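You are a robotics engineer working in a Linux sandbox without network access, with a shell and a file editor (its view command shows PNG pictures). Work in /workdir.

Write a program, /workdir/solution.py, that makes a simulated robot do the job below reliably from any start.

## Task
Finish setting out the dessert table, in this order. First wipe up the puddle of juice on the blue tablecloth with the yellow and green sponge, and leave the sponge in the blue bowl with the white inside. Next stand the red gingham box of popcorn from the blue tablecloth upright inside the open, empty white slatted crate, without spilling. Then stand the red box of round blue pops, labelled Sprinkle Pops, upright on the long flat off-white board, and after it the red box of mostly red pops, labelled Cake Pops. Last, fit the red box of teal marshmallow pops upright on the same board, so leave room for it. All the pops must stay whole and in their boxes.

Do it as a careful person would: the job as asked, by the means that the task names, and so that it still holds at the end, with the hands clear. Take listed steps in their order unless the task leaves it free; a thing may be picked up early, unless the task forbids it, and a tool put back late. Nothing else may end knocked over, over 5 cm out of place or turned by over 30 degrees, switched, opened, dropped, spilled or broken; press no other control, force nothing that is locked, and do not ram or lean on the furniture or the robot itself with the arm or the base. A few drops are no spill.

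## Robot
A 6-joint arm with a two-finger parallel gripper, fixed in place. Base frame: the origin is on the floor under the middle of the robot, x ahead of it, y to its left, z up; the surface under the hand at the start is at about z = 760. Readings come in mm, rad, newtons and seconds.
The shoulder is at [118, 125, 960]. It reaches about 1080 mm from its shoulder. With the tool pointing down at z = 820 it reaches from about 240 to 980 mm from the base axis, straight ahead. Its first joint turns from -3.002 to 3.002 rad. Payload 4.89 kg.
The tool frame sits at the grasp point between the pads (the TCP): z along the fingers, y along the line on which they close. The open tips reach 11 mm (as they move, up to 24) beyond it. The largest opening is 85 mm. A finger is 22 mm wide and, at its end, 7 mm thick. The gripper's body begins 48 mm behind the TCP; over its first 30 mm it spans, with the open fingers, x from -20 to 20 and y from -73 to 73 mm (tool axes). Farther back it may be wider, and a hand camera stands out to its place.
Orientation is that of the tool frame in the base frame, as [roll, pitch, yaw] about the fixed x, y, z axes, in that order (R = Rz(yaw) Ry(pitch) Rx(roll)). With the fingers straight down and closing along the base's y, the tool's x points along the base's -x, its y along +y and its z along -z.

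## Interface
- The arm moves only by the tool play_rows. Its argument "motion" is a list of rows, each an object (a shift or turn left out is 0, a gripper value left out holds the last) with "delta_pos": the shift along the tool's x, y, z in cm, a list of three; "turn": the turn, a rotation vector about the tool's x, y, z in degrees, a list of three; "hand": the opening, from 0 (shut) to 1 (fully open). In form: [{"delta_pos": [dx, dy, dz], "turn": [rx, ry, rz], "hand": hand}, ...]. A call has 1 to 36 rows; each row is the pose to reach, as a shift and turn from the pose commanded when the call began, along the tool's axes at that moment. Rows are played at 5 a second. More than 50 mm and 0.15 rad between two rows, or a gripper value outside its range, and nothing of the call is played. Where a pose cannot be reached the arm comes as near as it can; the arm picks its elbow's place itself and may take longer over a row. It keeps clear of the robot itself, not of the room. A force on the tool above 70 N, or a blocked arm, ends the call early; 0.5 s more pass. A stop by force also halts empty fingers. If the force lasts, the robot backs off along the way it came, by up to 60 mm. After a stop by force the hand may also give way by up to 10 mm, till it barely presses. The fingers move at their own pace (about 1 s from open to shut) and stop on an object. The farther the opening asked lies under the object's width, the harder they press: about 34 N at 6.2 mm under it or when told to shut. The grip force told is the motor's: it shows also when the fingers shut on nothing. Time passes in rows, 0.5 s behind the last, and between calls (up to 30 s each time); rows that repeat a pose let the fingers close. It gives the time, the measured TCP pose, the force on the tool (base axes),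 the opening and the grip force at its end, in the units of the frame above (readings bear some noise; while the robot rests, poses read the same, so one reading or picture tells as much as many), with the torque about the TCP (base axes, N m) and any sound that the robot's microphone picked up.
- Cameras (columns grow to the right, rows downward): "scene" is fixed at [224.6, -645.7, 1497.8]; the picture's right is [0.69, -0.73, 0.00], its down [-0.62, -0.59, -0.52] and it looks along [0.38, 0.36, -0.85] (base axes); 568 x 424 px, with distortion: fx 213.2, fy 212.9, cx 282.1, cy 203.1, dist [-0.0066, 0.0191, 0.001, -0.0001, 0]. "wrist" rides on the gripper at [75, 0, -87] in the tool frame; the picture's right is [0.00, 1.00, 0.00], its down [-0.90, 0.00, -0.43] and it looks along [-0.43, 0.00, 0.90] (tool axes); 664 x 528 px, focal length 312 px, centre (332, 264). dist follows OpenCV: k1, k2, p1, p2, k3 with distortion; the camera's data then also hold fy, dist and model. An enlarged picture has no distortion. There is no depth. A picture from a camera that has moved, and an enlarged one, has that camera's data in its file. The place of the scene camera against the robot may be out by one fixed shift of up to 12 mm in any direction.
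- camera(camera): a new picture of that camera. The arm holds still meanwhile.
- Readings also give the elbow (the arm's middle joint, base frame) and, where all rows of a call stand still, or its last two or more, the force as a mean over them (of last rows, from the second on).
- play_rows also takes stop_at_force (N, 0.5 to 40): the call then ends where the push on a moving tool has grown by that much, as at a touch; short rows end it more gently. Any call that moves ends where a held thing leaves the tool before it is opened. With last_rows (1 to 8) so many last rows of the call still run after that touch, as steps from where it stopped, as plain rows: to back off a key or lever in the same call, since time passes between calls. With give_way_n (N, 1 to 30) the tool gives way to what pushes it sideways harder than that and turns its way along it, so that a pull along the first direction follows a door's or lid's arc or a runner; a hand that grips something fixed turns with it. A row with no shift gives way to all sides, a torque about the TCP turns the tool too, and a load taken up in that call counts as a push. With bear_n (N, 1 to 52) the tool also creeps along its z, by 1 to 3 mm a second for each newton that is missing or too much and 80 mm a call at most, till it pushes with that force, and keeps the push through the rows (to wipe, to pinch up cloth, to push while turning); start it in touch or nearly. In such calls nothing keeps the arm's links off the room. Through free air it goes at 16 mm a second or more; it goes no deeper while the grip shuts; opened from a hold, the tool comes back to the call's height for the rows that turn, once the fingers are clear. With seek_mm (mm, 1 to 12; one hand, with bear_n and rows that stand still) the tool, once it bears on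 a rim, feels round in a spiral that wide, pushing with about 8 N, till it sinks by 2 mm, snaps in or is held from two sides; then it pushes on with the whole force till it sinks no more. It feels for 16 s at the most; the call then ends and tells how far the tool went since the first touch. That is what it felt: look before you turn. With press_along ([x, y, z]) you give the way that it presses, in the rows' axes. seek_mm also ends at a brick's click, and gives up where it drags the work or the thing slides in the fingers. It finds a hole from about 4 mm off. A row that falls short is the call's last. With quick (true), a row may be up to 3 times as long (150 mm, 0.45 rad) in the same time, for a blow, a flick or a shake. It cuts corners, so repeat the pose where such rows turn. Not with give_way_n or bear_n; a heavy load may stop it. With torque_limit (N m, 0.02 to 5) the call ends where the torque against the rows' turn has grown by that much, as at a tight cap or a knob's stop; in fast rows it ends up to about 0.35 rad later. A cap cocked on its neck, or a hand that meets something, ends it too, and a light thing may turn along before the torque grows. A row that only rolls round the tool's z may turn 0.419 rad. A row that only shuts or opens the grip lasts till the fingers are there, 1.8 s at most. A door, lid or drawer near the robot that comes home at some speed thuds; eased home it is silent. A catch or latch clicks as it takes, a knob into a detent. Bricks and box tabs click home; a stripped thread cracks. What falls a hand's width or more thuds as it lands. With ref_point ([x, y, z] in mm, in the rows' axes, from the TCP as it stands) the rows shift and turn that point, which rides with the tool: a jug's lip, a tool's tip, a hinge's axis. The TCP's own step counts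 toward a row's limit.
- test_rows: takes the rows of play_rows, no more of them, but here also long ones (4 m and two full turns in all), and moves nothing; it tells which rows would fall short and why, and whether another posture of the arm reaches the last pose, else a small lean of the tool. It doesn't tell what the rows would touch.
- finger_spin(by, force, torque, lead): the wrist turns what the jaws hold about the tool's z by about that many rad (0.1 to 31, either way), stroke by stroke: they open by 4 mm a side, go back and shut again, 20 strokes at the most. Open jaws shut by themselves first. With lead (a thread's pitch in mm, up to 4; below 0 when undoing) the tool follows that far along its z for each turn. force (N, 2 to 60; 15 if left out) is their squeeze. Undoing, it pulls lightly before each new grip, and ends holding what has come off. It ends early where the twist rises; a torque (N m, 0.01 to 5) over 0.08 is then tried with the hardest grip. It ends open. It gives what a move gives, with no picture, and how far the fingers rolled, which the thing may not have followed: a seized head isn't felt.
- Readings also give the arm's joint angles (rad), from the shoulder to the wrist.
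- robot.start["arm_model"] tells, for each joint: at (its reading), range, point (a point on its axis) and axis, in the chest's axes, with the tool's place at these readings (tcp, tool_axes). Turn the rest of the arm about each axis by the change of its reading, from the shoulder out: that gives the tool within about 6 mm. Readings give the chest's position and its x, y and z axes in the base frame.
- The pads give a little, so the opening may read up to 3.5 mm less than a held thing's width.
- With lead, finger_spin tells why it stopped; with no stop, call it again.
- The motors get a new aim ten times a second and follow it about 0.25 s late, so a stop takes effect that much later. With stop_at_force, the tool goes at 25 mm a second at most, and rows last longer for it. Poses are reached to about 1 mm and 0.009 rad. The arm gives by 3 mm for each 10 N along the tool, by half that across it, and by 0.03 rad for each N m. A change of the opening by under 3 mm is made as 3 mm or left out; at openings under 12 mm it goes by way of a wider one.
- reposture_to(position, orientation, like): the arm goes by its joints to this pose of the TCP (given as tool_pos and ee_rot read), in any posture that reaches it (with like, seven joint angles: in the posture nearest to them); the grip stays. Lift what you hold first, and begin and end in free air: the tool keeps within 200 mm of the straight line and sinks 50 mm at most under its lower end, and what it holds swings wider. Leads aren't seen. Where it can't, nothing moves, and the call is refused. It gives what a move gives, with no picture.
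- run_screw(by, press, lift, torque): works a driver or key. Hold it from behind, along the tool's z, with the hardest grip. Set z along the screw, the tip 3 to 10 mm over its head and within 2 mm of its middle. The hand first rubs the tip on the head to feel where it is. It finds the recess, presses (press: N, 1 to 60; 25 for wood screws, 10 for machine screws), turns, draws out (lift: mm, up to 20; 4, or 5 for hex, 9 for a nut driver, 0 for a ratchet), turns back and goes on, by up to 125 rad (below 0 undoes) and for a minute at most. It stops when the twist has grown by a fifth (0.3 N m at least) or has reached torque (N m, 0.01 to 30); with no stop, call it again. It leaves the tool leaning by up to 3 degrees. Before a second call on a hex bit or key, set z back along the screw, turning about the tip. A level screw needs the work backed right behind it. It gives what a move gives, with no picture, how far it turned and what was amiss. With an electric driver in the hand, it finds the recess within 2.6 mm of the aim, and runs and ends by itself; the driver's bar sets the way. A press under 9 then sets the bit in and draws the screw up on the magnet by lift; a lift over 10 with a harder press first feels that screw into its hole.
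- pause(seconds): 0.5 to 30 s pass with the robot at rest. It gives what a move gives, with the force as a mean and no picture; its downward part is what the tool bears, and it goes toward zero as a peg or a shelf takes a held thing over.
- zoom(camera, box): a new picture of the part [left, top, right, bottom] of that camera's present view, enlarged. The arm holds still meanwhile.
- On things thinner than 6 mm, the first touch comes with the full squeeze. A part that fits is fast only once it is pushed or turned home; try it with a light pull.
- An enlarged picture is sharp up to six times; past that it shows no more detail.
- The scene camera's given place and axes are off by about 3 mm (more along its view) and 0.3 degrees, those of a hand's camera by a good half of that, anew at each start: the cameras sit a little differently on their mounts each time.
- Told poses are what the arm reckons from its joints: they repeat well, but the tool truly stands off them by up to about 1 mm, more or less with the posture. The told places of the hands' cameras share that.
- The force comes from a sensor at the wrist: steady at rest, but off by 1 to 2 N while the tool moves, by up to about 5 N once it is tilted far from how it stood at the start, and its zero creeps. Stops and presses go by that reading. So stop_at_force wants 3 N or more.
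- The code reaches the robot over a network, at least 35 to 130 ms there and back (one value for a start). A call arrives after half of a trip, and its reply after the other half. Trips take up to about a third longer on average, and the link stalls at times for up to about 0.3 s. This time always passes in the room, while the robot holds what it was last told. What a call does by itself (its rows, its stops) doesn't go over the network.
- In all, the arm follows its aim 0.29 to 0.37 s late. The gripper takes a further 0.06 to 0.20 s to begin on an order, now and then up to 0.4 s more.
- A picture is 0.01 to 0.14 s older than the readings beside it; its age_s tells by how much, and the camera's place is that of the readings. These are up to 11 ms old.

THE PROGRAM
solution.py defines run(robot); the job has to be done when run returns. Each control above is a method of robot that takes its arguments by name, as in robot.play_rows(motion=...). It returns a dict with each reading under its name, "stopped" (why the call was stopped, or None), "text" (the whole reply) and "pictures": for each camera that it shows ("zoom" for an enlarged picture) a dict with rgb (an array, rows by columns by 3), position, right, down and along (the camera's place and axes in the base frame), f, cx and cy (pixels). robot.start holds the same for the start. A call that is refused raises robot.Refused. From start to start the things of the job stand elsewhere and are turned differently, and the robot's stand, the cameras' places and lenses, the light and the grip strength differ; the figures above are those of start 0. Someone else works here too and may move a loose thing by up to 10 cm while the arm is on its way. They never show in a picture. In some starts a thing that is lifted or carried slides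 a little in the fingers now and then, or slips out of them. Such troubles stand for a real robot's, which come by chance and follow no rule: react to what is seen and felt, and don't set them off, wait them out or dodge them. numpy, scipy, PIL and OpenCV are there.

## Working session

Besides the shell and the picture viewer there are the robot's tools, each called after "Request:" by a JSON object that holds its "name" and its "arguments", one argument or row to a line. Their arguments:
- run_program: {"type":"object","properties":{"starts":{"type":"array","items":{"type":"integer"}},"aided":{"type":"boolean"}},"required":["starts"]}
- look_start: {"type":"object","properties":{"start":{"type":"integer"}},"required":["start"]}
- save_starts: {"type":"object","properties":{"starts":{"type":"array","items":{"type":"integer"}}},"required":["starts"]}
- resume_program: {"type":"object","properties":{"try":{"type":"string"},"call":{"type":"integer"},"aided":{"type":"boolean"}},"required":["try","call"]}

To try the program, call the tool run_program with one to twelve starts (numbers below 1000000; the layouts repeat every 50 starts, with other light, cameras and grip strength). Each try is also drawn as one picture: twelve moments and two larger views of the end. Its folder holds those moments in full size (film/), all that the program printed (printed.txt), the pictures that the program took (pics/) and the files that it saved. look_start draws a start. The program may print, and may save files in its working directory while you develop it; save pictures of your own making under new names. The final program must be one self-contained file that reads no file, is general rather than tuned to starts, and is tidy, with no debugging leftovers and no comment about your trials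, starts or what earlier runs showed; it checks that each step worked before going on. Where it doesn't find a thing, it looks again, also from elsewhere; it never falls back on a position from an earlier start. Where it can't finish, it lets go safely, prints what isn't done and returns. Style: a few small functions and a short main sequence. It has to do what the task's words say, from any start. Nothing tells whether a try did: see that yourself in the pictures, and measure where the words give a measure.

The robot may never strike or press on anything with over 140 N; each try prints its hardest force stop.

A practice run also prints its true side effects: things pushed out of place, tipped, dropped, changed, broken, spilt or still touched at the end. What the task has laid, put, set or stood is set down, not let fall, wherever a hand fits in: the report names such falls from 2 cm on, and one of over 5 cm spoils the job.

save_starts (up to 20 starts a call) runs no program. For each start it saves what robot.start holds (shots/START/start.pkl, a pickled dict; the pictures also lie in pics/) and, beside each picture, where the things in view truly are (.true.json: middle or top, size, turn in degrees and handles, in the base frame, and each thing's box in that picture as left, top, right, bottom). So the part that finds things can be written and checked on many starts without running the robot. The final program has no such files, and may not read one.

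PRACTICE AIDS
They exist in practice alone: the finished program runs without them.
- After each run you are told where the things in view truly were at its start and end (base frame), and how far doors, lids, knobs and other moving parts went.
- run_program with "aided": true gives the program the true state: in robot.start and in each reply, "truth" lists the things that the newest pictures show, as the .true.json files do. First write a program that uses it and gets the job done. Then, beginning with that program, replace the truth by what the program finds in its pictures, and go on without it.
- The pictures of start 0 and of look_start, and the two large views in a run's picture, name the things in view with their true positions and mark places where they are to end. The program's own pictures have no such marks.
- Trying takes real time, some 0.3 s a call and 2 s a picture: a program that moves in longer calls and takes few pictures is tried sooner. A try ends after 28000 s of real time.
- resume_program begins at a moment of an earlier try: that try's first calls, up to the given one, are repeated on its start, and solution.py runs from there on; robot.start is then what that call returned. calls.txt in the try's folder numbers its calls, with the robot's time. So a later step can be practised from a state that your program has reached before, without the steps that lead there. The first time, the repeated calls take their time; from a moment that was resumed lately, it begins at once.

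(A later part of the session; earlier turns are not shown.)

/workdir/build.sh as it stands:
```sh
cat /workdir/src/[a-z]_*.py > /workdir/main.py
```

```bash
cd /workdir && sleep 30; cat all0.txt all1.txt | wc -l; grep -c "FAIL\|NONE\|Error" all0.txt all1.txt; cat all0.txt all1.txt | sort -n | sed -E 's/ sw[0-9.]+ sl[0-9]+//g' | cut -c1-200
```

```text
50
all0.txt:0
all1.txt:0
0|sp 0,0,0 c63 43 29 29 H509/1015|po 45,-31,-0 c61 43 14 29 H710/911|sp 45,-32,-118 c50 35 20 20 H0/319|ca 50,-34,118 c44 20 20 45 H0/394|ma 70,-34,-0 c34 36 17 18 H0/541 25s
1|sp 0,0,0 c59 26 26 29 H498/856|po 45,31,-0 c37 45 14 29 H715/873|sp 45,-32,-118 c50 35 20 20 H0/319|ca 50,-34,118 c44 20 20 45 H0/394|ma 70,-34,-0 c34 36 17 18 H0/541 26s
2|sp 0,0,0 c50 41 29 29 H513/928|po 25,31,-0 c77 76 14 30 H700/823|sp 45,-32,-118 c49 35 20 20 H0/319|ca 50,-34,118 c44 20 20 45 H0/394|ma 70,-34,-0 c34 36 17 18 H0/541 20s
3|sp 0,0,0 c63 52 29 29 H495/770|po 25,-5,-0 c77 50 14 42 H719/952|sp 45,-32,-118 c34 36 26 26 H0/320|ca 45,-38,118 c50 24 24 47 H0/335|ma 70,-34,0 c37 36 17 18 H0/541 26s
4|sp 0,0,0 c42 31 29 29 H490/740|po 35,-31,-0 c58 58 14 30 H976/976|sp 45,-32,-118 c50 35 17 17 H0/311|ca 50,-34,118 c45 21 20 45 H0/393|ma 70,-34,-0 c39 38 17 18 H0/531 21s
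5|sp 0,0,-0 c59 56 29 29 H513/907|po 25,-31,-0 c61 56 14 30 H765/881|sp 45,-32,-118 c50 36 26 26 H0/320|ca 45,-38,118 c50 24 24 47 H0/335|ma 70,-34,0 c37 36 17 18 H0/541 24s
6|sp -10,0,0 c40 28 24 29 H494/764|po 45,-31,-0 c14 14 13 29 H784/901|sp 45,-32,-118 c50 35 12 12 H0/310|ca 55,-34,118 c43 18 18 41 H0/461|ma 70,-34,-0 c39 38 17 18 H0/531 19s
7|sp 0,0,0 c59 57 29 29 H499/994|po 35,-31,-0 c77 81 14 30 H775/943|sp 45,-32,-118 c50 35 17 17 H0/311|ca 50,-34,118 c45 20 20 45 H0/393|ma 70,-34,-0 c39 38 17 18 H0/531 25s
8|sp 0,0,0 c57 48 29 29 H495/730|po 45,31,-0 c50 30 14 29 H754/989|sp 45,-32,-118 c50 35 14 14 H0/310|ca 55,-34,118 c43 19 19 43 H0/461|ma 70,-34,0 c29 34 17 18 H0/540 23s
9|sp 0,18,0 c18 6 6 24 H950/950|po 25,-31,-0 c41 54 14 30 H692/809|sp 45,-32,-118 c49 35 20 20 H0/319|ca 50,-34,118 c44 20 20 45 H0/394|ma 70,-34,-0 c34 36 17 18 H0/541 20s
10|sp -10,0,0 c63 57 29 29 H503/754|po 25,31,-0 c71 59 14 30 H700/861|sp 45,-32,-118 c49 35 20 20 H0/319|ca 50,-34,118 c44 20 20 45 H0/394|ma 70,-34,-0 c34 36 17 18 H0/541 22s
11|sp 0,0,0 c60 53 29 29 H498/932|po 25,31,-0 c72 33 14 30 H708/734|sp 45,-32,-118 c49 35 20 20 H0/319|ca 50,-34,118 c44 20 20 45 H0/394|ma 70,-34,-0 c34 36 17 18 H0/541 23s
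12|sp 0,0,0 c63 65 29 29 H494/685|po 35,-31,-0 c77 60 14 30 H697/793|sp 45,-32,-118 c50 36 17 17 H0/311|ca 50,-34,118 c45 21 20 45 H0/394|ma 70,-34,-0 c39 38 17 18 H0/532 23s
13|sp 0,0,0 c63 52 29 29 H489/861|po 25,-5,-0 c77 48 14 42 H720/811|sp 45,-32,-118 c34 36 26 26 H0/320|ca 45,-38,118 c50 24 24 47 H0/335|ma 70,-34,0 c37 36 17 18 H0/541 24s
14|sp 0,0,-0 c63 38 29 29 H502/822|po 45,-31,-0 c72 57 14 29 H705/915|sp 45,-32,-118 c50 35 20 20 H0/319|ca 50,-34,118 c44 20 20 45 H0/394|ma 70,-34,-0 c34 36 17 18 H0/541 24s
15|sp 20,0,21 c48 21 21 26 H711/711|po 35,31,-90 c33 33 14 30 H713/885|sp 45,-32,-118 c50 35 17 17 H0/311|ca 50,-34,118 c45 21 20 45 H0/393|ma 70,-34,-0 c39 38 17 18 H0/531 20s
16|sp 0,0,0 c63 47 29 29 H498/659|po 35,-31,-0 c77 79 14 30 H763/1024|sp 45,-32,-118 c50 35 20 20 H0/319|ca 50,-34,118 c44 20 20 45 H0/394|ma 70,-34,-0 c34 36 17 18 H0/541 25s
17|sp 0,0,0 c52 57 29 29 H503/848|po 25,31,-0 c77 18 14 30 H743/769|sp 45,-32,-118 c49 35 20 20 H0/320|ca 50,-34,118 c44 20 19 44 H0/394|ma 70,-34,-0 c34 37 17 18 H0/541 23s
18|sp -20,0,0 c41 23 23 29 H506/907|po 25,-5,0 c44 70 14 53 H753/977|sp 45,-32,-118 c50 35 32 26 H0/377|ca 45,-38,118 c49 17 17 46 H0/329|ma 70,-34,0 c37 35 17 18 H0/531 21s
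19|sp 0,0,0 c44 36 29 29 H504/908|po 35,-31,-0 c77 75 14 30 H740/848|sp 45,-32,-118 c50 35 20 20 H0/319|ca 50,-34,118 c44 20 20 45 H0/394|ma 70,-34,-0 c34 36 17 18 H0/541 23s
20|sp -20,0,0 c53 35 29 29 H511/855|po 35,31,-0 c59 81 14 30 H728/890|sp 45,-32,-118 c50 35 14 14 H0/310|ca 55,-34,118 c43 19 19 43 H0/461|ma 70,-34,0 c29 34 17 18 H0/540 20s
21|sp 0,0,0 c56 48 29 29 H487/889|po 25,31,-0 c71 66 14 30 H679/883|sp 45,-32,-118 c49 35 20 20 H0/319|ca 50,-34,118 c44 20 20 45 H0/394|ma 70,-34,-0 c34 36 17 18 H0/541 25s
22|sp 0,0,0 c63 81 29 29 H494/790|po 45,31,-0 c32 54 14 29 H720/893|sp 45,-32,-118 c50 35 17 17 H0/311|ca 50,-34,118 c45 20 20 45 H0/393|ma 70,-34,-0 c39 38 17 18 H0/531 24s
23|sp 0,0,-0 c62 40 29 29 H497/704|po 45,-31,-0 c72 72 14 29 H796/921|sp 45,-32,-118 c50 35 20 20 H0/319|ca 50,-34,118 c44 20 20 45 H0/394|ma 70,-34,-0 c34 36 17 18 H0/541 23s
24|sp -10,0,0 c54 32 29 29 H501/903|po 35,31,0 c28 27 14 30 H744/920|sp 45,-32,-118 c50 35 22 22 H0/320|ca 45,-38,118 c49 26 26 47 H0/317|ma 70,-34,-0 c39 34 17 18 H0/532 24s
25|sp 0,0,-0 c44 14 14 29 H492/772|po 25,31,-0 c73 42 14 30 H685/888|sp 45,-32,-118 c49 35 20 20 H0/319|ca 50,-34,118 c44 20 20 45 H0/394|ma 70,-34,-0 c34 36 17 18 H0/541 25s
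26|sp -10,0,0 c30 28 28 29 H555/1163|po 35,31,-0 c71 63 14 30 H699/822|sp 45,-32,-118 c50 35 14 14 H0/310|ca 55,-34,118 c43 19 19 43 H0/461|ma 70,-34,0 c29 34 17 18 H0/540 26s
27|sp 20,18,21 c34 19 17 30 H716/716|po 35,31,-0 c36 6 6 30 H737/929|sp 45,-32,-118 c50 35 14 14 H0/310|ca 55,-34,118 c43 19 19 43 H0/461|ma 70,-34,0 c29 34 17 18 H0/540 21s
28|sp 20,0,21 c59 23 22 26 H646/646|po 25,31,-0 c59 55 14 30 H668/904|sp 45,-32,-118 c49 35 20 20 H0/320|ca 50,-34,118 c44 20 19 44 H0/394|ma 70,-34,-0 c34 37 17 18 H0/541 26s
29|sp 0,0,0 c59 51 29 29 H500/927|po 35,31,0 c35 35 14 30 H710/838|sp 45,-32,-118 c50 35 22 22 H0/311|ca 45,-38,118 c49 26 26 47 H0/317|ma 70,-34,-0 c39 34 17 18 H0/532 30s
30|sp 0,0,0 c55 56 29 29 H505/1039|po 25,31,-0 c60 39 14 30 H752/778|sp 45,-32,-118 c39 35 14 14 H0/310|ca 55,-34,118 c43 19 19 43 H0/461|ma 70,-34,0 c29 34 17 18 H0/540 22s
31|sp 0,0,0 c63 33 29 29 H492/776|po 35,-31,-0 c58 52 14 30 H739/870|sp 45,-32,-118 c50 35 14 14 H0/310|ca 55,-34,118 c43 19 19 43 H0/461|ma 70,-34,0 c29 34 17 18 H0/540 24s
32|sp 0,0,0 c62 50 29 29 H508/911|po 35,31,0 c52 7 7 30 H670/753|sp 45,-32,-118 c50 35 22 22 H0/320|ca 45,-38,118 c49 26 26 47 H0/317|ma 70,-34,-0 c39 34 17 18 H0/532 22s
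33|sp 0,0,0 c50 42 29 29 H490/893|po 35,-31,-0 c59 71 14 30 H709/800|sp 45,-32,-118 c50 35 20 20 H0/320|ca 50,-34,118 c44 20 19 44 H0/394|ma 70,-34,-0 c34 37 17 18 H0/541 26s
34|sp -10,18,0 c27 13 12 24 H564/958|po 35,31,-0 c63 81 14 30 H717/826|sp 45,-32,-118 c50 36 26 26 H0/320|ca 45,-38,118 c50 24 24 47 H0/335|ma 70,-34,0 c37 36 17 18 H0/541 24s
35|sp 0,0,0 c56 33 29 29 H495/1015|po 25,-31,-0 c62 59 14 30 H667/902|sp 45,-32,-118 c49 35 20 20 H0/319|ca 50,-34,118 c44 20 20 45 H0/394|ma 70,-34,-0 c34 36 17 18 H0/541 30s
36|sp 0,0,0 c63 61 29 29 H493/820|po 25,-31,-0 c77 51 14 30 H654/766|sp 45,-32,-118 c39 35 14 14 H0/310|ca 55,-34,118 c43 19 19 43 H0/461|ma 70,-34,0 c29 34 17 18 H0/540 27s
37|sp 0,0,0 c63 66 29 29 H495/875|po 35,-31,0 c68 56 14 30 H743/932|sp 45,-32,-118 c50 35 22 22 H0/320|ca 45,-38,118 c49 26 26 47 H0/317|ma 70,-34,-0 c39 34 17 18 H0/532 26s
38|sp 0,0,-0 c63 61 29 29 H489/669|po 25,31,-0 c77 59 14 30 H730/855|sp 45,-32,-118 c49 35 20 20 H0/319|ca 50,-34,118 c44 20 20 45 H0/394|ma 70,-34,-0 c34 36 17 18 H0/541 24s
39|sp 0,0,0 c42 18 18 29 H1144/1144|po 35,31,-0 c77 66 14 30 H709/825|sp 45,-32,-118 c50 35 20 20 H0/319|ca 50,-34,118 c44 20 20 45 H0/394|ma 70,-34,-0 c34 36 17 18 H0/541 23s
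40|sp 0,0,0 c63 55 29 29 H501/787|po 25,-5,-0 c77 74 14 42 H757/937|sp 45,-32,-118 c34 36 26 26 H0/320|ca 45,-38,118 c50 24 24 47 H0/335|ma 70,-34,0 c37 36 17 18 H0/541 25s
41|sp 0,0,0 c63 41 29 29 H493/775|po 25,31,-0 c77 14 14 30 H722/854|sp 45,-32,-118 c39 35 14 14 H0/310|ca 55,-34,118 c43 19 19 43 H0/461|ma 70,-34,0 c29 34 17 18 H0/540 22s
42|sp 0,0,0 c56 39 29 29 H505/892|po 45,-31,-0 c63 45 14 29 H691/883|sp 45,-32,-118 c50 35 14 14 H0/310|ca 55,-34,118 c43 19 19 43 H0/461|ma 70,-34,0 c29 34 17 18 H0/540 25s
43|sp 0,0,0 c35 23 23 29 H509/1054|po 25,5,-0 c77 58 14 42 H733/810|sp 45,-32,-118 c34 36 26 26 H0/320|ca 45,-38,118 c50 24 24 47 H0/335|ma 70,-34,0 c37 36 17 18 H0/541 24s
44|sp 0,0,0 c63 48 29 29 H488/913|po 25,-5,0 c77 74 14 47 H758/784|sp 45,-32,-118 c39 35 31 25 H0/312|ca 45,-38,118 c49 17 17 46 H0/334|ma 70,-34,0 c37 36 17 18 H0/539 23s
45|sp 0,0,0 c63 56 29 29 H489/926|po 45,31,-0 c19 19 14 29 H693/818|sp 45,-32,-118 c50 35 12 12 H0/310|ca 55,-34,118 c43 18 18 41 H0/461|ma 70,-34,-0 c39 38 17 18 H0/531 27s
46|sp 0,0,0 c52 38 29 29 H508/897|po 25,5,-0 c77 40 14 42 H714/878|sp 45,-32,-118 c34 36 26 26 H0/320|ca 45,-38,118 c50 24 24 47 H0/335|ma 70,-34,0 c37 36 17 18 H0/541 25s
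47|sp 0,0,0 c53 45 29 29 H505/1046|po 35,-31,-0 c47 50 14 30 H674/780|sp 45,-32,-118 c50 35 14 14 H0/310|ca 55,-34,118 c43 19 19 43 H0/461|ma 70,-34,0 c29 34 17 18 H0/540 26s
48|sp 0,0,-0 c62 51 29 29 H500/963|po 25,5,-0 c32 32 14 42 H756/883|sp 45,-32,-118 c34 36 26 26 H0/320|ca 45,-38,118 c50 24 24 47 H0/335|ma 70,-34,0 c37 36 17 18 H0/541 27s
49|sp 0,0,0 c25 25 25 29 H552/1128|po 25,-31,-0 c10 10 14 30 H738/858|sp 45,-32,-118 c49 35 20 20 H0/320|ca 50,-34,118 c44 20 19 44 H0/394|ma 70,-34,-0 c34 37 17 18 H0/541 24s
```

```bash
cd /workdir && sh build.sh && cp main.py solution.py && cp main.py good_036.py && md5sum solution.py
```

```text
c26980862e5ed3739ff4ce0bc2527b80  solution.py
```

Request:
{"name": "run_program", "arguments": {
  "starts": [832,806,809,827,849,839,815,818,834,845,841,825]
}}

```text
start 832: the program ran to its end; ended at 382 s after 182 calls; force stops 0; side effects: none; picture: runs/036_start832/film.png
truly, at the start (base frame, mm): sponge middle [364.0, -311.0, 776.0]; spare bowl top [752.0, 108.0, 768.0], turned -35.0 degrees; gingham popcorn box middle [307.0, -482.0, 842.0], turned 157.0 degrees; sprinkle pop box middle [686.0, -403.0, 816.0], turned -135.0 degrees; long white board middle [909.0, -517.0, 764.0], turned -135.0 degrees; cake pop box middle [778.0, -240.0, 816.0], turned -135.0 degrees; marshmallow pop box middle [474.0, -403.0, 816.0], turned -135.0 degrees; marshmallow pop middle [495.0, -362.0, 859.0], turned -136.0 degrees; marshmallow pop middle [478.0, -378.0, 864.0], turned -135.0 degrees; marshmallow pop middle [507.0, -392.0, 862.0], turned -134.0 degrees; red cake pop middle [771.0, -227.0, 855.0], turned -135.0 degrees; blue sprinkle cake pop middle [767.0, -274.0, 863.0], turned -136.0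 degrees; marshmallow pop middle [462.0, -395.0, 865.0], turned -135.0 degrees; marshmallow pop middle [491.0, -408.0, 866.0], turned -135.0 degrees; red cake pop middle [792.0, -249.0, 864.0], turned -135.0 degrees; chocolate cake pop middle [680.0, -389.0, 860.0], turned -135.0 degrees
truly, at the end (base frame, mm): sponge middle [750.0, 103.0, 785.0]; spare bowl top [752.0, 108.0, 768.0], turned -35.0 degrees; gingham popcorn box middle [647.0, -826.0, 848.0], turned -66.0 degrees; sprinkle pop box middle [826.0, -597.0, 825.0], turned 133.0 degrees; long white board middle [909.0, -517.0, 764.0], turned -135.0 degrees; cake pop box middle [996.0, -433.0, 825.0], turned 135.0 degrees; marshmallow pop box middle [907.0, -513.0, 825.0], turned 135.0 degrees; blue sprinkle cake pop middle [798.0, -600.0, 882.0], turned 133.0 degrees; blue sprinkle cake pop middle [817.0, -567.0, 873.0], turned 131.0 degrees; blue sprinkle cake pop middle [819.0, -623.0, 883.0], turned 133.0 degrees; blue sprinkle cake pop middle [840.0, -645.0, 884.0], turned 134.0 degrees; marshmallow pop middle [870.0, -497.0, 874.0], turned 135.0 degrees; chocolate cake pop middle [840.0, -591.0, 869.0], turned 133.0 degrees; marshmallow pop middle [886.0, -514.0, 877.0], turned 135.0 degrees; marshmallow pop middle [882.0, -469.0, 873.0], turned 129.0 degrees; wrapped sailboat biscuit middle [666.0, -645.0, 831.0], turned -168.0 degrees
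truly, parts that move: right medium pinwheel vanes turns from 0 (shut) to 360 (open) degrees: 0 at the start, 0 to 0 on the way, 0 at the end
The dessert table is set out.

start 806: the program ran to its end; ended at 379 s after 181 calls; force stops 0; side effects: none; picture: runs/036_start806/film.png
truly, at the start (base frame, mm): sponge middle [407.0, -337.0, 776.0]; spare bowl top [686.0, -7.0, 768.0], turned -135.0 degrees; gingham popcorn box middle [286.0, -472.0, 842.0], turned -139.0 degrees; right popcorn crate top [577.0, -903.0, 766.0], turned -157.0 degrees; sprinkle pop box middle [615.0, -474.0, 816.0], turned -135.0 degrees; long white board middle [839.0, -588.0, 764.0], turned -135.0 degrees; cake pop box middle [707.0, -311.0, 816.0], turned -135.0 degrees; marshmallow pop box middle [403.0, -474.0, 816.0], turned -135.0 degrees; marshmallow pop middle [359.0, -498.0, 864.0], turned -134.0 degrees; marshmallow pop middle [376.0, -481.0, 859.0], turned -134.0 degrees; marshmallow pop middle [388.0, -511.0, 865.0], turned -136.0 degrees; marshmallow pop middle [391.0, -465.0, 865.0], turned -135.0 degrees; marshmallow pop middle [404.0, -495.0, 868.0], turned -135.0 degrees; marshmallow pop middle [407.0, -449.0, 864.0], turned -135.0 degrees; marshmallow pop middle [420.0, -479.0, 866.0], turned -135.0 degrees; marshmallow pop middle [425.0, -433.0, 859.0], turned -136.0 degrees
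truly, at the end (base frame, mm): sponge middle [682.0, -9.0, 784.0]; spare bowl top [686.0, -7.0, 768.0], turned -135.0 degrees; gingham popcorn box middle [578.0, -902.0, 848.0], turned 115.0 degrees; sprinkle pop box middle [762.0, -674.0, 825.0], turned 134.0 degrees; long white board middle [839.0, -588.0, 764.0], turned -135.0 degrees; cake pop box middle [929.0, -506.0, 825.0], turned 135.0 degrees; marshmallow pop box middle [845.0, -588.0, 825.0], turned 136.0 degrees; blue sprinkle cake pop middle [734.0, -678.0, 882.0], turned 134.0 degrees; blue sprinkle cake pop middle [753.0, -644.0, 873.0], turned 132.0 degrees; blue sprinkle cake pop middle [755.0, -701.0, 883.0], turned 134.0 degrees; marshmallow pop middle [808.0, -573.0, 874.0], turned 135.0 degrees; chocolate cake pop middle [776.0, -668.0, 869.0], turned 134.0 degrees; marshmallow pop middle [824.0, -589.0, 877.0], turned 137.0 degrees; blue sprinkle cake pop middle [777.0, -723.0, 884.0], turned 135.0 degrees; marshmallow pop middle [820.0, -544.0, 873.0], turned 137.0 degrees; marshmallow pop middle [840.0, -605.0, 875.0], turned 136.0 degrees
The dessert table is set out.

start 809: the program ran to its end; ended at 377 s after 184 calls; force stops 0; side effects: none; picture: runs/036_start809/film.png
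truly, at the start (base frame, mm): sponge middle [274.0, -392.0, 776.0]; spare bowl top [658.0, 91.0, 768.0], turned -142.0 degrees; gingham popcorn box middle [180.0, -455.0, 842.0], turned -46.0 degrees; right popcorn crate top [577.0, -832.0, 766.0], turned -157.0 degrees; sprinkle pop box middle [615.0, -403.0, 816.0], turned -135.0 degrees; long white board middle [839.0, -517.0, 764.0], turned -135.0 degrees; cake pop box middle [707.0, -240.0, 816.0], turned -135.0 degrees; marshmallow pop box middle [403.0, -403.0, 816.0], turned -135.0 degrees; marshmallow pop middle [407.0, -378.0, 864.0], turned -135.0 degrees; marshmallow pop middle [420.0, -408.0, 866.0], turned -135.0 degrees; marshmallow pop middle [391.0, -395.0, 865.0], turned -135.0 degrees; marshmallow pop middle [436.0, -392.0, 862.0], turned -134.0 degrees; marshmallow pop middle [404.0, -425.0, 868.0], turned -135.0 degrees; marshmallow pop middle [425.0, -362.0, 859.0], turned -136.0 degrees; marshmallow pop middle [388.0, -440.0, 865.0], turned -136.0 degrees; marshmallow pop middle [376.0, -411.0, 859.0], turned -134.0 degrees
truly, at the end (base frame, mm): sponge middle [656.0, 88.0, 784.0]; gingham popcorn box middle [579.0, -829.0, 848.0], turned 111.0 degrees; right popcorn crate top [577.0, -832.0, 766.0], turned -157.0 degrees; sprinkle pop box middle [759.0, -597.0, 825.0], turned 133.0 degrees; long white board middle [839.0, -517.0, 764.0], turned -135.0 degrees; cake pop box middle [926.0, -432.0, 825.0], turned 134.0 degrees; marshmallow pop box middle [842.0, -514.0, 825.0], turned 134.0 degrees; blue sprinkle cake pop middle [730.0, -601.0, 882.0], turned 133.0 degrees; blue sprinkle cake pop middle [752.0, -624.0, 883.0], turned 134.0 degrees; blue sprinkle cake pop middle [750.0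, -567.0, 873.0], turned 135.0 degrees; blue sprinkle cake pop middle [773.0, -646.0, 884.0], turned 134.0 degrees; chocolate cake pop middle [773.0, -591.0, 869.0], turned 133.0 degrees; marshmallow pop middle [805.0, -498.0, 874.0], turned 133.0 degrees; marshmallow pop middle [820.0, -514.0, 877.0], turned 134.0 degrees; marshmallow pop middle [836.0, -531.0, 874.0], turned 134.0 degrees; marshmallow pop middle [818.0, -469.0, 873.0], turned 135.0 degrees
The dessert table is set out.

start 827: the program ran to its end; ended at 402 s after 199 calls; force stops 0; side effects: none; picture: runs/036_start827/film.png
truly, at the start (base frame, mm): sponge middle [470.0, -336.0, 776.0]; spare bowl top [651.0, 28.0, 768.0], turned -135.0 degrees; gingham popcorn box middle [84.0, -455.0, 842.0], turned -100.0 degrees; right popcorn crate top [541.0, -868.0, 766.0], turned -157.0 degrees; sprinkle pop box middle [580.0, -438.0, 816.0], turned -135.0 degrees; long white board middle [803.0, -553.0, 764.0], turned -135.0 degrees; cake pop box middle [672.0, -276.0, 816.0], turned -135.0 degrees; marshmallow pop box middle [368.0, -438.0, 816.0], turned -135.0 degrees; marshmallow pop middle [323.0, -463.0, 864.0], turned -134.0 degrees; marshmallow pop middle [341.0, -446.0, 859.0], turned -134.0 degrees; marshmallow pop middle [353.0, -475.0, 865.0], turned -136.0 degrees; marshmallow pop middle [356.0, -430.0, 865.0], turned -135.0 degrees; marshmallow pop middle [369.0, -460.0, 868.0], turned -135.0 degrees; marshmallow pop middle [372.0, -414.0, 864.0], turned -135.0 degrees; marshmallow pop middle [385.0, -444.0, 866.0], turned -135.0 degrees; marshmallow pop middle [389.0, -397.0, 859.0], turned -136.0 degrees
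truly, at the end (base frame, mm): sponge middle [651.0, 25.0, 784.0]; spare bowl top [651.0, 28.0, 768.0], turned -135.0 degrees; gingham popcorn box middle [541.0, -864.0, 848.0], turned -66.0 degrees; sprinkle pop box middle [720.0, -636.0, 825.0], turned 134.0 degrees; long white board middle [803.0, -553.0, 764.0], turned -135.0 degrees; cake pop box middle [888.0, -471.0, 825.0], turned 135.0 degrees; marshmallow pop box middle [804.0, -553.0, 825.0], turned 135.0 degrees; blue sprinkle cake pop middle [691.0, -640.0, 882.0], turned 133.0 degrees; blue sprinkle cake pop middle [713.0, -663.0, 883.0], turned 134.0 degrees; blue sprinkle cake pop middle [711.0, -606.0, 873.0], turned 134.0 degrees; blue sprinkle cake pop middle [733.0, -685.0, 884.0], turned 135.0 degrees; chocolate cake pop middle [733.0, -630.0, 869.0], turned 133.0 degrees; marshmallow pop middle [767.0, -538.0, 874.0], turned 136.0 degrees; marshmallow pop middle [782.0, -554.0, 877.0], turned 140.0 degrees; marshmallow pop middle [779.0, -509.0, 873.0], turned 136.0 degrees; marshmallow pop middle [798.0, -570.0, 874.0], turned 141.0 degrees
The dessert table is set out.

start 849: the program ran to its end; ended at 394 s after 195 calls; force stops 0; side effects: none; picture: runs/036_start849/film.png
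truly, at the start (base frame, mm): sponge middle [137.0, -366.0, 776.0]; spare bowl top [743.0, 185.0, 768.0], turned 134.0 degrees; gingham popcorn box middle [108.0, -542.0, 842.0], turned 87.0 degrees; right popcorn crate top [577.0, -832.0, 766.0], turned -157.0 degrees; sprinkle pop box middle [615.0, -403.0, 816.0], turned -135.0 degrees; long white board middle [839.0, -517.0, 764.0], turned -135.0 degrees; cake pop box middle [707.0, -240.0, 816.0], turned -135.0 degrees; marshmallow pop box middle [403.0, -403.0, 816.0], turned -135.0 degrees; blue sprinkle cake pop middle [697.0, -274.0, 863.0], turned -136.0 degrees; red cake pop middle [700.0, -227.0, 855.0], turned -135.0 degrees; marshmallow pop middle [425.0, -362.0, 859.0], turned -136.0 degrees; red cake pop middle [722.0, -249.0, 864.0], turned -135.0 degrees; red cake pop middle [730.0, -197.0, 861.0], turned -136.0 degrees; marshmallow pop middle [407.0, -378.0, 864.0], turned -135.0 degrees; marshmallow pop middle [436.0, -392.0, 862.0], turned -134.0 degrees; chocolate cake pop middle [609.0, -389.0, 860.0], turned -135.0 degrees
truly, at the end (base frame, mm): sponge middle [743.0, 180.0, 784.0]; gingham popcorn box middle [580.0, -822.0, 848.0], turned 113.0 degrees; right popcorn crate top [577.0, -832.0, 766.0], turned -157.0 degrees; sprinkle pop box middle [761.0, -600.0, 825.0], turned 135.0 degrees; long white board middle [839.0, -517.0, 764.0], turned -135.0 degrees; cake pop box middle [930.0, -433.0, 825.0], turned 137.0 degrees; marshmallow pop box middle [847.0, -519.0, 825.0], turned 135.0 degrees; blue sprinkle cake pop middle [732.0, -604.0, 882.0], turned 132.0 degrees; blue sprinkle cake pop middle [754.0, -626.0, 883.0], turned 136.0 degrees; blue sprinkle cake pop middle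 [751.0, -570.0, 873.0], turned 137.0 degrees; blue sprinkle cake pop middle [776.0, -648.0, 884.0], turned 135.0 degrees; chocolate cake pop middle [774.0, -593.0, 869.0], turned 135.0 degrees; marshmallow pop middle [810.0, -504.0, 874.0], turned 136.0 degrees; marshmallow pop middle [825.0, -520.0, 877.0], turned 137.0 degrees; marshmallow pop middle [822.0, -475.0, 873.0], turned 135.0 degrees; marshmallow pop middle [841.0, -536.0, 874.0], turned 136.0 degrees
truly, parts that move: right medium pinwheel vanes turns from 0 (shut) to 360 (open) degrees: 0 at the start, 0 to 0 on the way, 0 at the end
The dessert table is set out.

start 839: the program ran to its end; ended at 404 s after 184 calls; force stops 0; side effects: none; picture: runs/036_start839/film.png
truly, at the start (base frame, mm): sponge middle [262.0, -472.0, 776.0]; gingham popcorn box middle [91.0, -552.0, 842.0], turned 152.0 degrees; sprinkle pop box middle [615.0, -403.0, 816.0], turned -135.0 degrees; long white board middle [839.0, -517.0, 764.0], turned -135.0 degrees; cake pop box middle [707.0, -240.0, 816.0], turned -135.0 degrees; marshmallow pop box middle [403.0, -403.0, 816.0], turned -135.0 degrees; marshmallow pop middle [404.0, -425.0, 868.0], turned -135.0 degrees; marshmallow pop middle [359.0, -428.0, 864.0], turned -134.0 degrees; marshmallow pop middle [388.0, -440.0, 865.0], turned -136.0 degrees; marshmallow pop middle [391.0, -395.0, 865.0], turned -135.0 degrees; marshmallow pop middle [376.0, -411.0, 859.0], turned -134.0 degrees; marshmallow pop middle [420.0, -408.0, 866.0], turned -135.0 degrees; marshmallow pop middle [407.0, -378.0, 864.0], turned -135.0 degrees; marshmallow pop middle [436.0, -392.0, 862.0], turned -134.0 degrees; marshmallow pop middle [425.0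, -362.0, 859.0], turned -136.0 degrees; blue sprinkle cake pop middle [585.0, -413.0, 864.0], turned -134.0 degrees
truly, at the end (base frame, mm): sponge middle [688.0, 112.0, 784.0]; gingham popcorn box middle [580.0, -828.0, 848.0], turned -66.0 degrees; sprinkle pop box middle [760.0, -602.0, 825.0], turned 132.0 degrees; long white board middle [839.0, -517.0, 764.0], turned -135.0 degrees; cake pop box middle [925.0, -433.0, 825.0], turned 133.0 degrees; marshmallow pop box middle [839.0, -517.0, 825.0], turned 133.0 degrees; blue sprinkle cake pop middle [731.0, -605.0, 882.0], turned 132.0 degrees; blue sprinkle cake pop middle [752.0, -629.0, 883.0], turned 133.0 degrees; blue sprinkle cake pop middle [752.0, -572.0, 873.0], turned 133.0 degrees; blue sprinkle cake pop middle [773.0, -651.0, 884.0], turned 134.0 degrees; chocolate cake pop middle [774.0, -597.0, 869.0], turned 132.0 degrees; marshmallow pop middle [803.0, -500.0, 874.0], turned 133.0 degrees; marshmallow pop middle [818.0, -517.0, 877.0], turned 134.0 degrees; marshmallow pop middle [833.0, -533.0, 874.0], turned 133.0 degrees; marshmallow pop middle [816.0, -471.0, 873.0], turned 134.0 degrees; marshmallow pop middle [832.0, -489.0, 868.0], turned 134.0 degrees
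The dessert table is set out.

start 815: the program ran to its end; ended at 390 s after 192 calls; force stops 0; side effects: none; picture: runs/036_start815/film.png
truly, at the start (base frame, mm): sponge middle [513.0, -332.0, 776.0]; gingham popcorn box middle [306.0, -398.0, 842.0], turned -51.0 degrees; sprinkle pop box middle [651.0, -438.0, 816.0], turned -135.0 degrees; long white board middle [874.0, -553.0, 764.0], turned -135.0 degrees; cake pop box middle [743.0, -276.0, 816.0], turned -135.0 degrees; marshmallow pop box middle [439.0, -438.0, 816.0], turned -135.0 degrees; marshmallow pop middle [394.0, -463.0, 864.0], turned -134.0 degrees; marshmallow pop middle [411.0, -446.0, 859.0], turned -134.0 degrees; marshmallow pop middle [426.0, -430.0, 865.0], turned -135.0 degrees; marshmallow pop middle [423.0, -475.0, 865.0], turned -136.0 degrees; marshmallow pop middle [439.0, -460.0, 868.0], turned -135.0 degrees; marshmallow pop middle [443.0, -414.0, 864.0], turned -135.0 degrees; marshmallow pop middle [455.0, -444.0, 866.0], turned -135.0 degrees; marshmallow pop middle [460.0, -397.0, 859.0], turned -136.0 degrees; marshmallow pop middle [472.0, -427.0, 862.0], turned -134.0 degrees
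truly, at the end (base frame, mm): sponge middle [720.0, 33.0, 785.0]; gingham popcorn box middle [535.0, -907.0, 848.0], turned -66.0 degrees; right popcorn crate top [612.0, -868.0, 766.0], turned -157.0 degrees; sprinkle pop box middle [795.0, -635.0, 825.0], turned 135.0 degrees; long white board middle [874.0, -553.0, 764.0], turned -135.0 degrees; cake pop box middle [967.0, -471.0, 825.0], turned 133.0 degrees; marshmallow pop box middle [881.0, -555.0, 825.0], turned 132.0 degrees; blue sprinkle cake pop middle [766.0, -639.0, 882.0], turned 135.0 degrees; blue sprinkle cake pop middle [786.0, -605.0, 873.0], turned 137.0 degrees; blue sprinkle cake pop middle [788.0, -661.0, 883.0], turned 134.0 degrees; marshmallow pop middle [845.0, -538.0, 874.0], turned 131.0 degrees; blue sprinkle cake pop middle [810.0, -683.0, 884.0], turned 135.0 degrees; chocolate cake pop middle [809.0, -628.0, 869.0], turned 135.0 degrees; marshmallow pop middle [859.0, -555.0, 877.0], turned 133.0 degrees; marshmallow pop middle [858.0, -509.0, 873.0], turned 133.0 degrees; marshmallow pop middle [875.0, -571.0, 874.0], turned 132.0 degrees
truly, parts that move: right medium pinwheel vanes turns from 0 (shut) to 360 (open) degrees: 0 at the start, 0 to 0 on the way, 0 at the end
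The dessert table is set out.

start 818: the program ran to its end; ended at 388 s after 191 calls; force stops 0; side effects: none; picture: runs/036_start818/film.png
truly, at the start (base frame, mm): sponge middle [453.0, 60.0, 776.0]; spare bowl top [422.0, 647.0, 768.0], turned -88.0 degrees; gingham popcorn box middle [342.0, -260.0, 842.0], turned 74.0 degrees; sprinkle pop box middle [720.0, 200.0, 816.0], turned -90.0 degrees; long white board middle [959.0, 277.0, 764.0], turned -90.0 degrees; cake pop box middle [670.0, 380.0, 816.0], turned -90.0 degrees; marshmallow pop box middle [570.0, 50.0, 816.0], turned -90.0 degrees; red cake pop middle [656.0, 426.0, 861.0], turned -91.0 degrees; red cake pop middle [656.0, 384.0, 855.0], turned -90.0 degrees; red cake pop middle [687.0, 384.0, 864.0], turned -90.0 degrees; blue sprinkle cake pop middle [687.0, 348.0, 863.0], turned -91.0 degrees; red cake pop middle [687.0, 420.0, 862.0], turned -89.0 degrees; marshmallow pop middle [556.0, 94.0, 859.0], turned -91.0 degrees; marshmallow pop middle [556.0, 70.0, 864.0], turned -90.0 degrees; marshmallow pop middle [585.0, 81.0, 862.0], turned -89.0 degrees; chocolate cake pop middle [706.0, 205.0, 860.0], turned -90.0 degrees
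truly, at the end (base frame, mm): sponge middle [428.0, 654.0, 786.0]; gingham popcorn box middle [997.0, -129.0, 848.0], turned 159.0 degrees; sprinkle pop box middle [964.0, 164.0, 825.0], turned 179.0 degrees; long white board middle [959.0, 277.0, 764.0], turned -90.0 degrees; cake pop box middle [965.0, 400.0, 825.0], turned -180.0 degrees; marshmallow pop box middle [963.0, 283.0, 825.0], turned 179.0 degrees; blue sprinkle cake pop middle [947.0, 141.0, 882.0], turned 178.0 degrees; blue sprinkle cake pop middle [978.0, 140.0, 883.0], turned 179.0 degrees; blue sprinkle cake pop middle [937.0, 179.0, 873.0], turned -180.0 degrees; blue sprinkle cake pop middle [1009.0, 140.0, 884.0], turned -180.0 degrees; chocolate cake pop middle [970.0, 178.0, 869.0], turned 179.0 degrees; marshmallow pop middle [926.0, 268.0, 874.0], turned 178.0 degrees; marshmallow pop middle [948.0, 267.0, 877.0], turned 180.0 degrees; marshmallow pop middle [971.0, 267.0, 874.0], turned 180.0 degrees; wrapped sailboat biscuit middle [877.0, 15.0, 831.0], turned -123.0 degrees; marshmallow pop middle [914.0, 297.0, 873.0], turned -180.0 degrees
truly, parts that move: right medium pinwheel vanes turns from 0 (shut) to 360 (open) degrees: 0 at the start, 0 to 0 on the way, 0 at the end; right large pinwheel vanes turns from 0 (shut) to 360 (open) degrees: -0 at the start, -0 to -0 on the way, -0 at the end; right small pinwheel vanes turns from 0 (shut) to 360 (open) degrees: 0 at the start, 0 to 0 on the way, 0 at the end
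The dessert table is set out.

start 834: the program ran to its end; ended at 395 s after 188 calls; force stops 0; side effects: none; picture: runs/036_start834/film.png
truly, at the start (base frame, mm): sponge middle [295.0, -368.0, 776.0]; gingham popcorn box middle [137.0, -515.0, 842.0], turned -178.0 degrees; sprinkle pop box middle [651.0, -368.0, 816.0], turned -135.0 degrees; long white board middle [874.0, -482.0, 764.0], turned -135.0 degrees; cake pop box middle [743.0, -205.0, 816.0], turned -135.0 degrees; marshmallow pop box middle [438.0, -368.0, 816.0], turned -135.0 degrees; marshmallow pop middle [439.0, -389.0, 868.0], turned -135.0 degrees; marshmallow pop middle [423.0, -405.0, 865.0], turned -136.0 degrees; marshmallow pop middle [455.0, -373.0, 866.0], turned -135.0 degrees; marshmallow pop middle [426.0, -359.0, 865.0], turned -135.0 degrees; marshmallow pop middle [394.0, -392.0, 864.0], turned -134.0 degrees; marshmallow pop middle [471.0, -356.0, 862.0], turned -134.0 degrees; marshmallow pop middle [443.0, -343.0, 864.0], turned -135.0 degrees; marshmallow pop middle [411.0, -375.0, 859.0], turned -134.0 degrees; marshmallow pop middle [460.0, -327.0, 859.0], turned -136.0 degrees; blue sprinkle cake pop middle [621.0, -377.0, 864.0], turned -134.0 degrees
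truly, at the end (base frame, mm): sponge middle [696.0, 105.0, 784.0]; gingham popcorn box middle [611.0, -798.0, 848.0], turned -67.0 degrees; sprinkle pop box middle [790.0, -567.0, 825.0], turned 136.0 degrees; long white board middle [874.0, -482.0, 764.0], turned -135.0 degrees; cake pop box middle [954.0, -399.0, 825.0], turned 135.0 degrees; marshmallow pop box middle [870.0, -484.0, 825.0], turned 137.0 degrees; blue sprinkle cake pop middle [761.0, -572.0, 882.0], turned 136.0 degrees; blue sprinkle cake pop middle [784.0, -594.0, 883.0], turned 136.0 degrees; blue sprinkle cake pop middle [780.0, -537.0, 873.0], turned 140.0 degrees; blue sprinkle cake pop middle [806.0, -615.0, 884.0], turned 137.0 degrees; chocolate cake pop middle [803.0, -560.0, 869.0], turned 136.0 degrees; marshmallow pop middle [833.0, -470.0, 874.0], turned 139.0 degrees; marshmallow pop middle [849.0, -485.0, 877.0], turned 139.0 degrees; marshmallow pop middle [844.0, -440.0, 873.0], turned 116.0 degrees; marshmallow pop middle [865.0, -501.0, 874.0], turned 137.0 degrees; wrapped sailboat biscuit middle [631.0, -609.0, 831.0], turned -168.0 degrees
truly, parts that move: right large pinwheel vanes turns from 0 (shut) to 360 (open) degrees: -0 at the start, -0 to -0 on the way, -0 at the end; right medium pinwheel vanes turns from 0 (shut) to 360 (open) degrees: 0 at the start, 0 to 0 on the way, 0 at the end
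The dessert table is set out.

start 845: the program ran to its end; ended at 390 s after 188 calls; force stops 0; side effects: none; picture: runs/036_start845/film.png
truly, at the start (base frame, mm): sponge middle [297.0, -263.0, 776.0]; spare bowl top [686.0, -7.0, 768.0], turned -135.0 degrees; gingham popcorn box middle [207.0, -492.0, 842.0], turned 105.0 degrees; sprinkle pop box middle [615.0, -474.0, 816.0], turned -135.0 degrees; long white board middle [839.0, -588.0, 764.0], turned -135.0 degrees; cake pop box middle [707.0, -311.0, 816.0], turned -135.0 degrees; marshmallow pop box middle [403.0, -474.0, 816.0], turned -135.0 degrees; marshmallow pop middle [425.0, -433.0, 859.0], turned -136.0 degrees; marshmallow pop middle [407.0, -449.0, 864.0], turned -135.0 degrees; marshmallow pop middle [436.0, -462.0, 862.0], turned -134.0 degrees; marshmallow pop middle [391.0, -465.0, 865.0], turned -135.0 degrees; red cake pop middle [700.0, -298.0, 855.0], turned -135.0 degrees; marshmallow pop middle [420.0, -479.0, 866.0], turned -135.0 degrees; blue sprinkle cake pop middle [697.0, -345.0, 863.0], turned -136.0 degrees; red cake pop middle [722.0, -320.0, 864.0], turned -135.0 degrees; red cake pop middle [730.0, -268.0, 861.0], turned -136.0 degrees
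truly, at the end (base frame, mm): sponge middle [679.0, -7.0, 785.0]; spare bowl top [686.0, -7.0, 768.0], turned -135.0 degrees; gingham popcorn box middle [579.0, -903.0, 848.0], turned 114.0 degrees; sprinkle pop box middle [759.0, -671.0, 825.0], turned 134.0 degrees; long white board middle [839.0, -588.0, 764.0], turned -135.0 degrees; cake pop box middle [921.0, -500.0, 825.0], turned 135.0 degrees; marshmallow pop box middle [838.0, -582.0, 825.0], turned 134.0 degrees; blue sprinkle cake pop middle [730.0, -674.0, 882.0], turned 133.0 degrees; blue sprinkle cake pop middle [750.0, -641.0, 873.0], turned 122.0 degrees; blue sprinkle cake pop middle [752.0, -697.0, 883.0], turned 134.0 degrees; marshmallow pop middle [801.0, -567.0, 874.0], turned 134.0 degrees; marshmallow pop middle [816.0, -583.0, 877.0], turned 135.0 degrees; blue sprinkle cake pop middle [773.0, -719.0, 884.0], turned 135.0 degrees; chocolate cake pop middle [773.0, -665.0, 869.0], turned 133.0 degrees; marshmallow pop middle [814.0, -538.0, 873.0], turned 136.0 degrees; marshmallow pop middle [832.0, -599.0, 874.0], turned 135.0 degrees
truly, parts that move: right medium pinwheel vanes turns from 0 (shut) to 360 (open) degrees: 0 at the start, 0 to 0 on the way, 0 at the end
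The dessert table is set out.

start 841: the program ran to its end; ended at 383 s after 184 calls; force stops 0; side effects: none; picture: runs/036_start841/film.png
truly, at the start (base frame, mm): sponge middle [299.0, -221.0, 776.0]; spare bowl top [651.0, 28.0, 768.0], turned -135.0 degrees; gingham popcorn box middle [137.0, -452.0, 842.0], turned 180.0 degrees; sprinkle pop box middle [580.0, -438.0, 816.0], turned -135.0 degrees; long white board middle [803.0, -553.0, 764.0], turned -135.0 degrees; cake pop box middle [672.0, -276.0, 816.0], turned -135.0 degrees; marshmallow pop box middle [368.0, -438.0, 816.0], turned -135.0 degrees; chocolate cake pop middle [573.0, -425.0, 860.0], turned -135.0 degrees; blue sprinkle cake pop middle [550.0, -448.0, 864.0], turned -134.0 degrees; blue sprinkle cake pop middle [628.0, -423.0, 875.0], turned -134.0 degrees; blue sprinkle cake pop middle [607.0, -445.0, 874.0], turned -135.0 degrees; blue sprinkle cake pop middle [584.0, -467.0, 873.0], turned -135.0 degrees; marshmallow pop middle [401.0, -427.0, 862.0], turned -134.0 degrees; blue sprinkle cake pop middle [661.0, -310.0, 863.0], turned -136.0 degrees; marshmallow pop middle [389.0, -397.0, 859.0], turned -136.0 degrees; marshmallow pop middle [372.0, -414.0, 864.0], turned -135.0 degrees
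truly, at the end (base frame, mm): sponge middle [644.0, 30.0, 785.0]; gingham popcorn box middle [542.0, -866.0, 848.0], turned -65.0 degrees; sprinkle pop box middle [722.0, -637.0, 825.0], turned 134.0 degrees; long white board middle [803.0, -553.0, 764.0], turned -135.0 degrees; cake pop box middle [887.0, -469.0, 825.0], turned 135.0 degrees; marshmallow pop box middle [804.0, -552.0, 825.0], turned 135.0 degrees; blue sprinkle cake pop middle [694.0, -641.0, 882.0], turned 133.0 degrees; blue sprinkle cake pop middle [715.0, -664.0, 883.0], turned 134.0 degrees; blue sprinkle cake pop middle [713.0, -607.0, 873.0], turned 133.0 degrees; blue sprinkle cake pop middle [737.0, -686.0, 884.0], turned 135.0 degrees; chocolate cake pop middle [736.0, -631.0, 869.0], turned 134.0 degrees; marshmallow pop middle [768.0, -537.0, 874.0], turned 135.0 degrees; marshmallow pop middle [783.0, -553.0, 877.0], turned 136.0 degrees; marshmallow pop middle [780.0, -508.0, 873.0], turned 136.0 degrees; marshmallow pop middle [799.0, -569.0, 874.0], turned 135.0 degrees; marshmallow pop middle [797.0, -525.0, 868.0], turned 136.0 degrees
truly, parts that move: right medium pinwheel vanes turns from 0 (shut) to 360 (open) degrees: 0 at the start, 0 to 0 on the way, 0 at the end
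The dessert table is set out.

start 825: the program ran to its end; ended at 757 s after 383 calls; force stops 0; side effects: none; picture: runs/036_start825/film.png
truly, at the start (base frame, mm): sponge middle [348.0, -303.0, 776.0]; spare bowl top [614.0, 52.0, 768.0], turned -137.0 degrees; gingham popcorn box middle [198.0, -355.0, 842.0], turned -174.0 degrees; sprinkle pop box middle [615.0, -403.0, 816.0], turned -135.0 degrees; long white board middle [839.0, -517.0, 764.0], turned -135.0 degrees; cake pop box middle [707.0, -240.0, 816.0], turned -135.0 degrees; marshmallow pop box middle [403.0, -403.0, 816.0], turned -135.0 degrees; red cake pop middle [700.0, -227.0, 855.0], turned -135.0 degrees; blue sprinkle cake pop middle [697.0, -274.0, 863.0], turned -136.0 degrees; red cake pop middle [722.0, -249.0, 864.0], turned -135.0 degrees; red cake pop middle [730.0, -197.0, 861.0], turned -136.0 degrees; marshmallow pop middle [425.0, -362.0, 859.0], turned -136.0 degrees; red cake pop middle [747.0, -224.0, 862.0], turned -134.0 degrees; marshmallow pop middle [407.0, -378.0, 864.0], turned -135.0 degrees; chocolate cake pop middle [609.0, -389.0, 860.0], turned -135.0 degrees; blue sprinkle cake pop middle [663.0, -388.0, 875.0], turned -134.0 degrees
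truly, at the end (base frame, mm): sponge middle [613.0, 50.0, 784.0]; spare bowl top [614.0, 52.0, 768.0], turned -137.0 degrees; gingham popcorn box middle [578.0, -834.0, 848.0], turned 112.0 degrees; sprinkle pop box middle [761.0, -601.0, 825.0], turned 134.0 degrees; long white board middle [839.0, -517.0, 764.0], turned -135.0 degrees; cake pop box middle [929.0, -435.0, 825.0], turned 136.0 degrees; marshmallow pop box middle [844.0, -517.0, 825.0], turned 135.0 degrees; blue sprinkle cake pop middle [732.0, -605.0, 882.0], turned 134.0 degrees; blue sprinkle cake pop middle [754.0, -628.0, 883.0], turned 135.0 degrees; blue sprinkle cake pop middle [751.0, -572.0, 873.0], turned 135.0 degrees; blue sprinkle cake pop middle [776.0, -650.0, 884.0], turned 136.0 degrees; chocolate cake pop middle [775.0, -595.0, 869.0], turned 134.0 degrees; marshmallow pop middle [807.0, -502.0, 874.0], turned 134.0 degrees; marshmallow pop middle [822.0, -518.0, 877.0], turned 136.0 degrees; marshmallow pop middle [838.0, -534.0, 875.0], turned 135.0 degrees; marshmallow pop middle [819.0, -472.0, 873.0], turned 136.0 degrees
truly, parts that move: right medium pinwheel vanes turns from 0 (shut) to 360 (open) degrees: 0 at the start, 0 to 0 on the way, 0 at the end
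Looking again: the popcorn would not go down on its spot.
While letting go: the popcorn would not go down on its spot.
While letting go: the popcorn would not go down on its spot.
While letting go: the popcorn would not go down on its spot.
While letting go: the popcorn would not go down on its spot.
While letting go: the popcorn would not go down on its spot.
The dessert table is set out.
```

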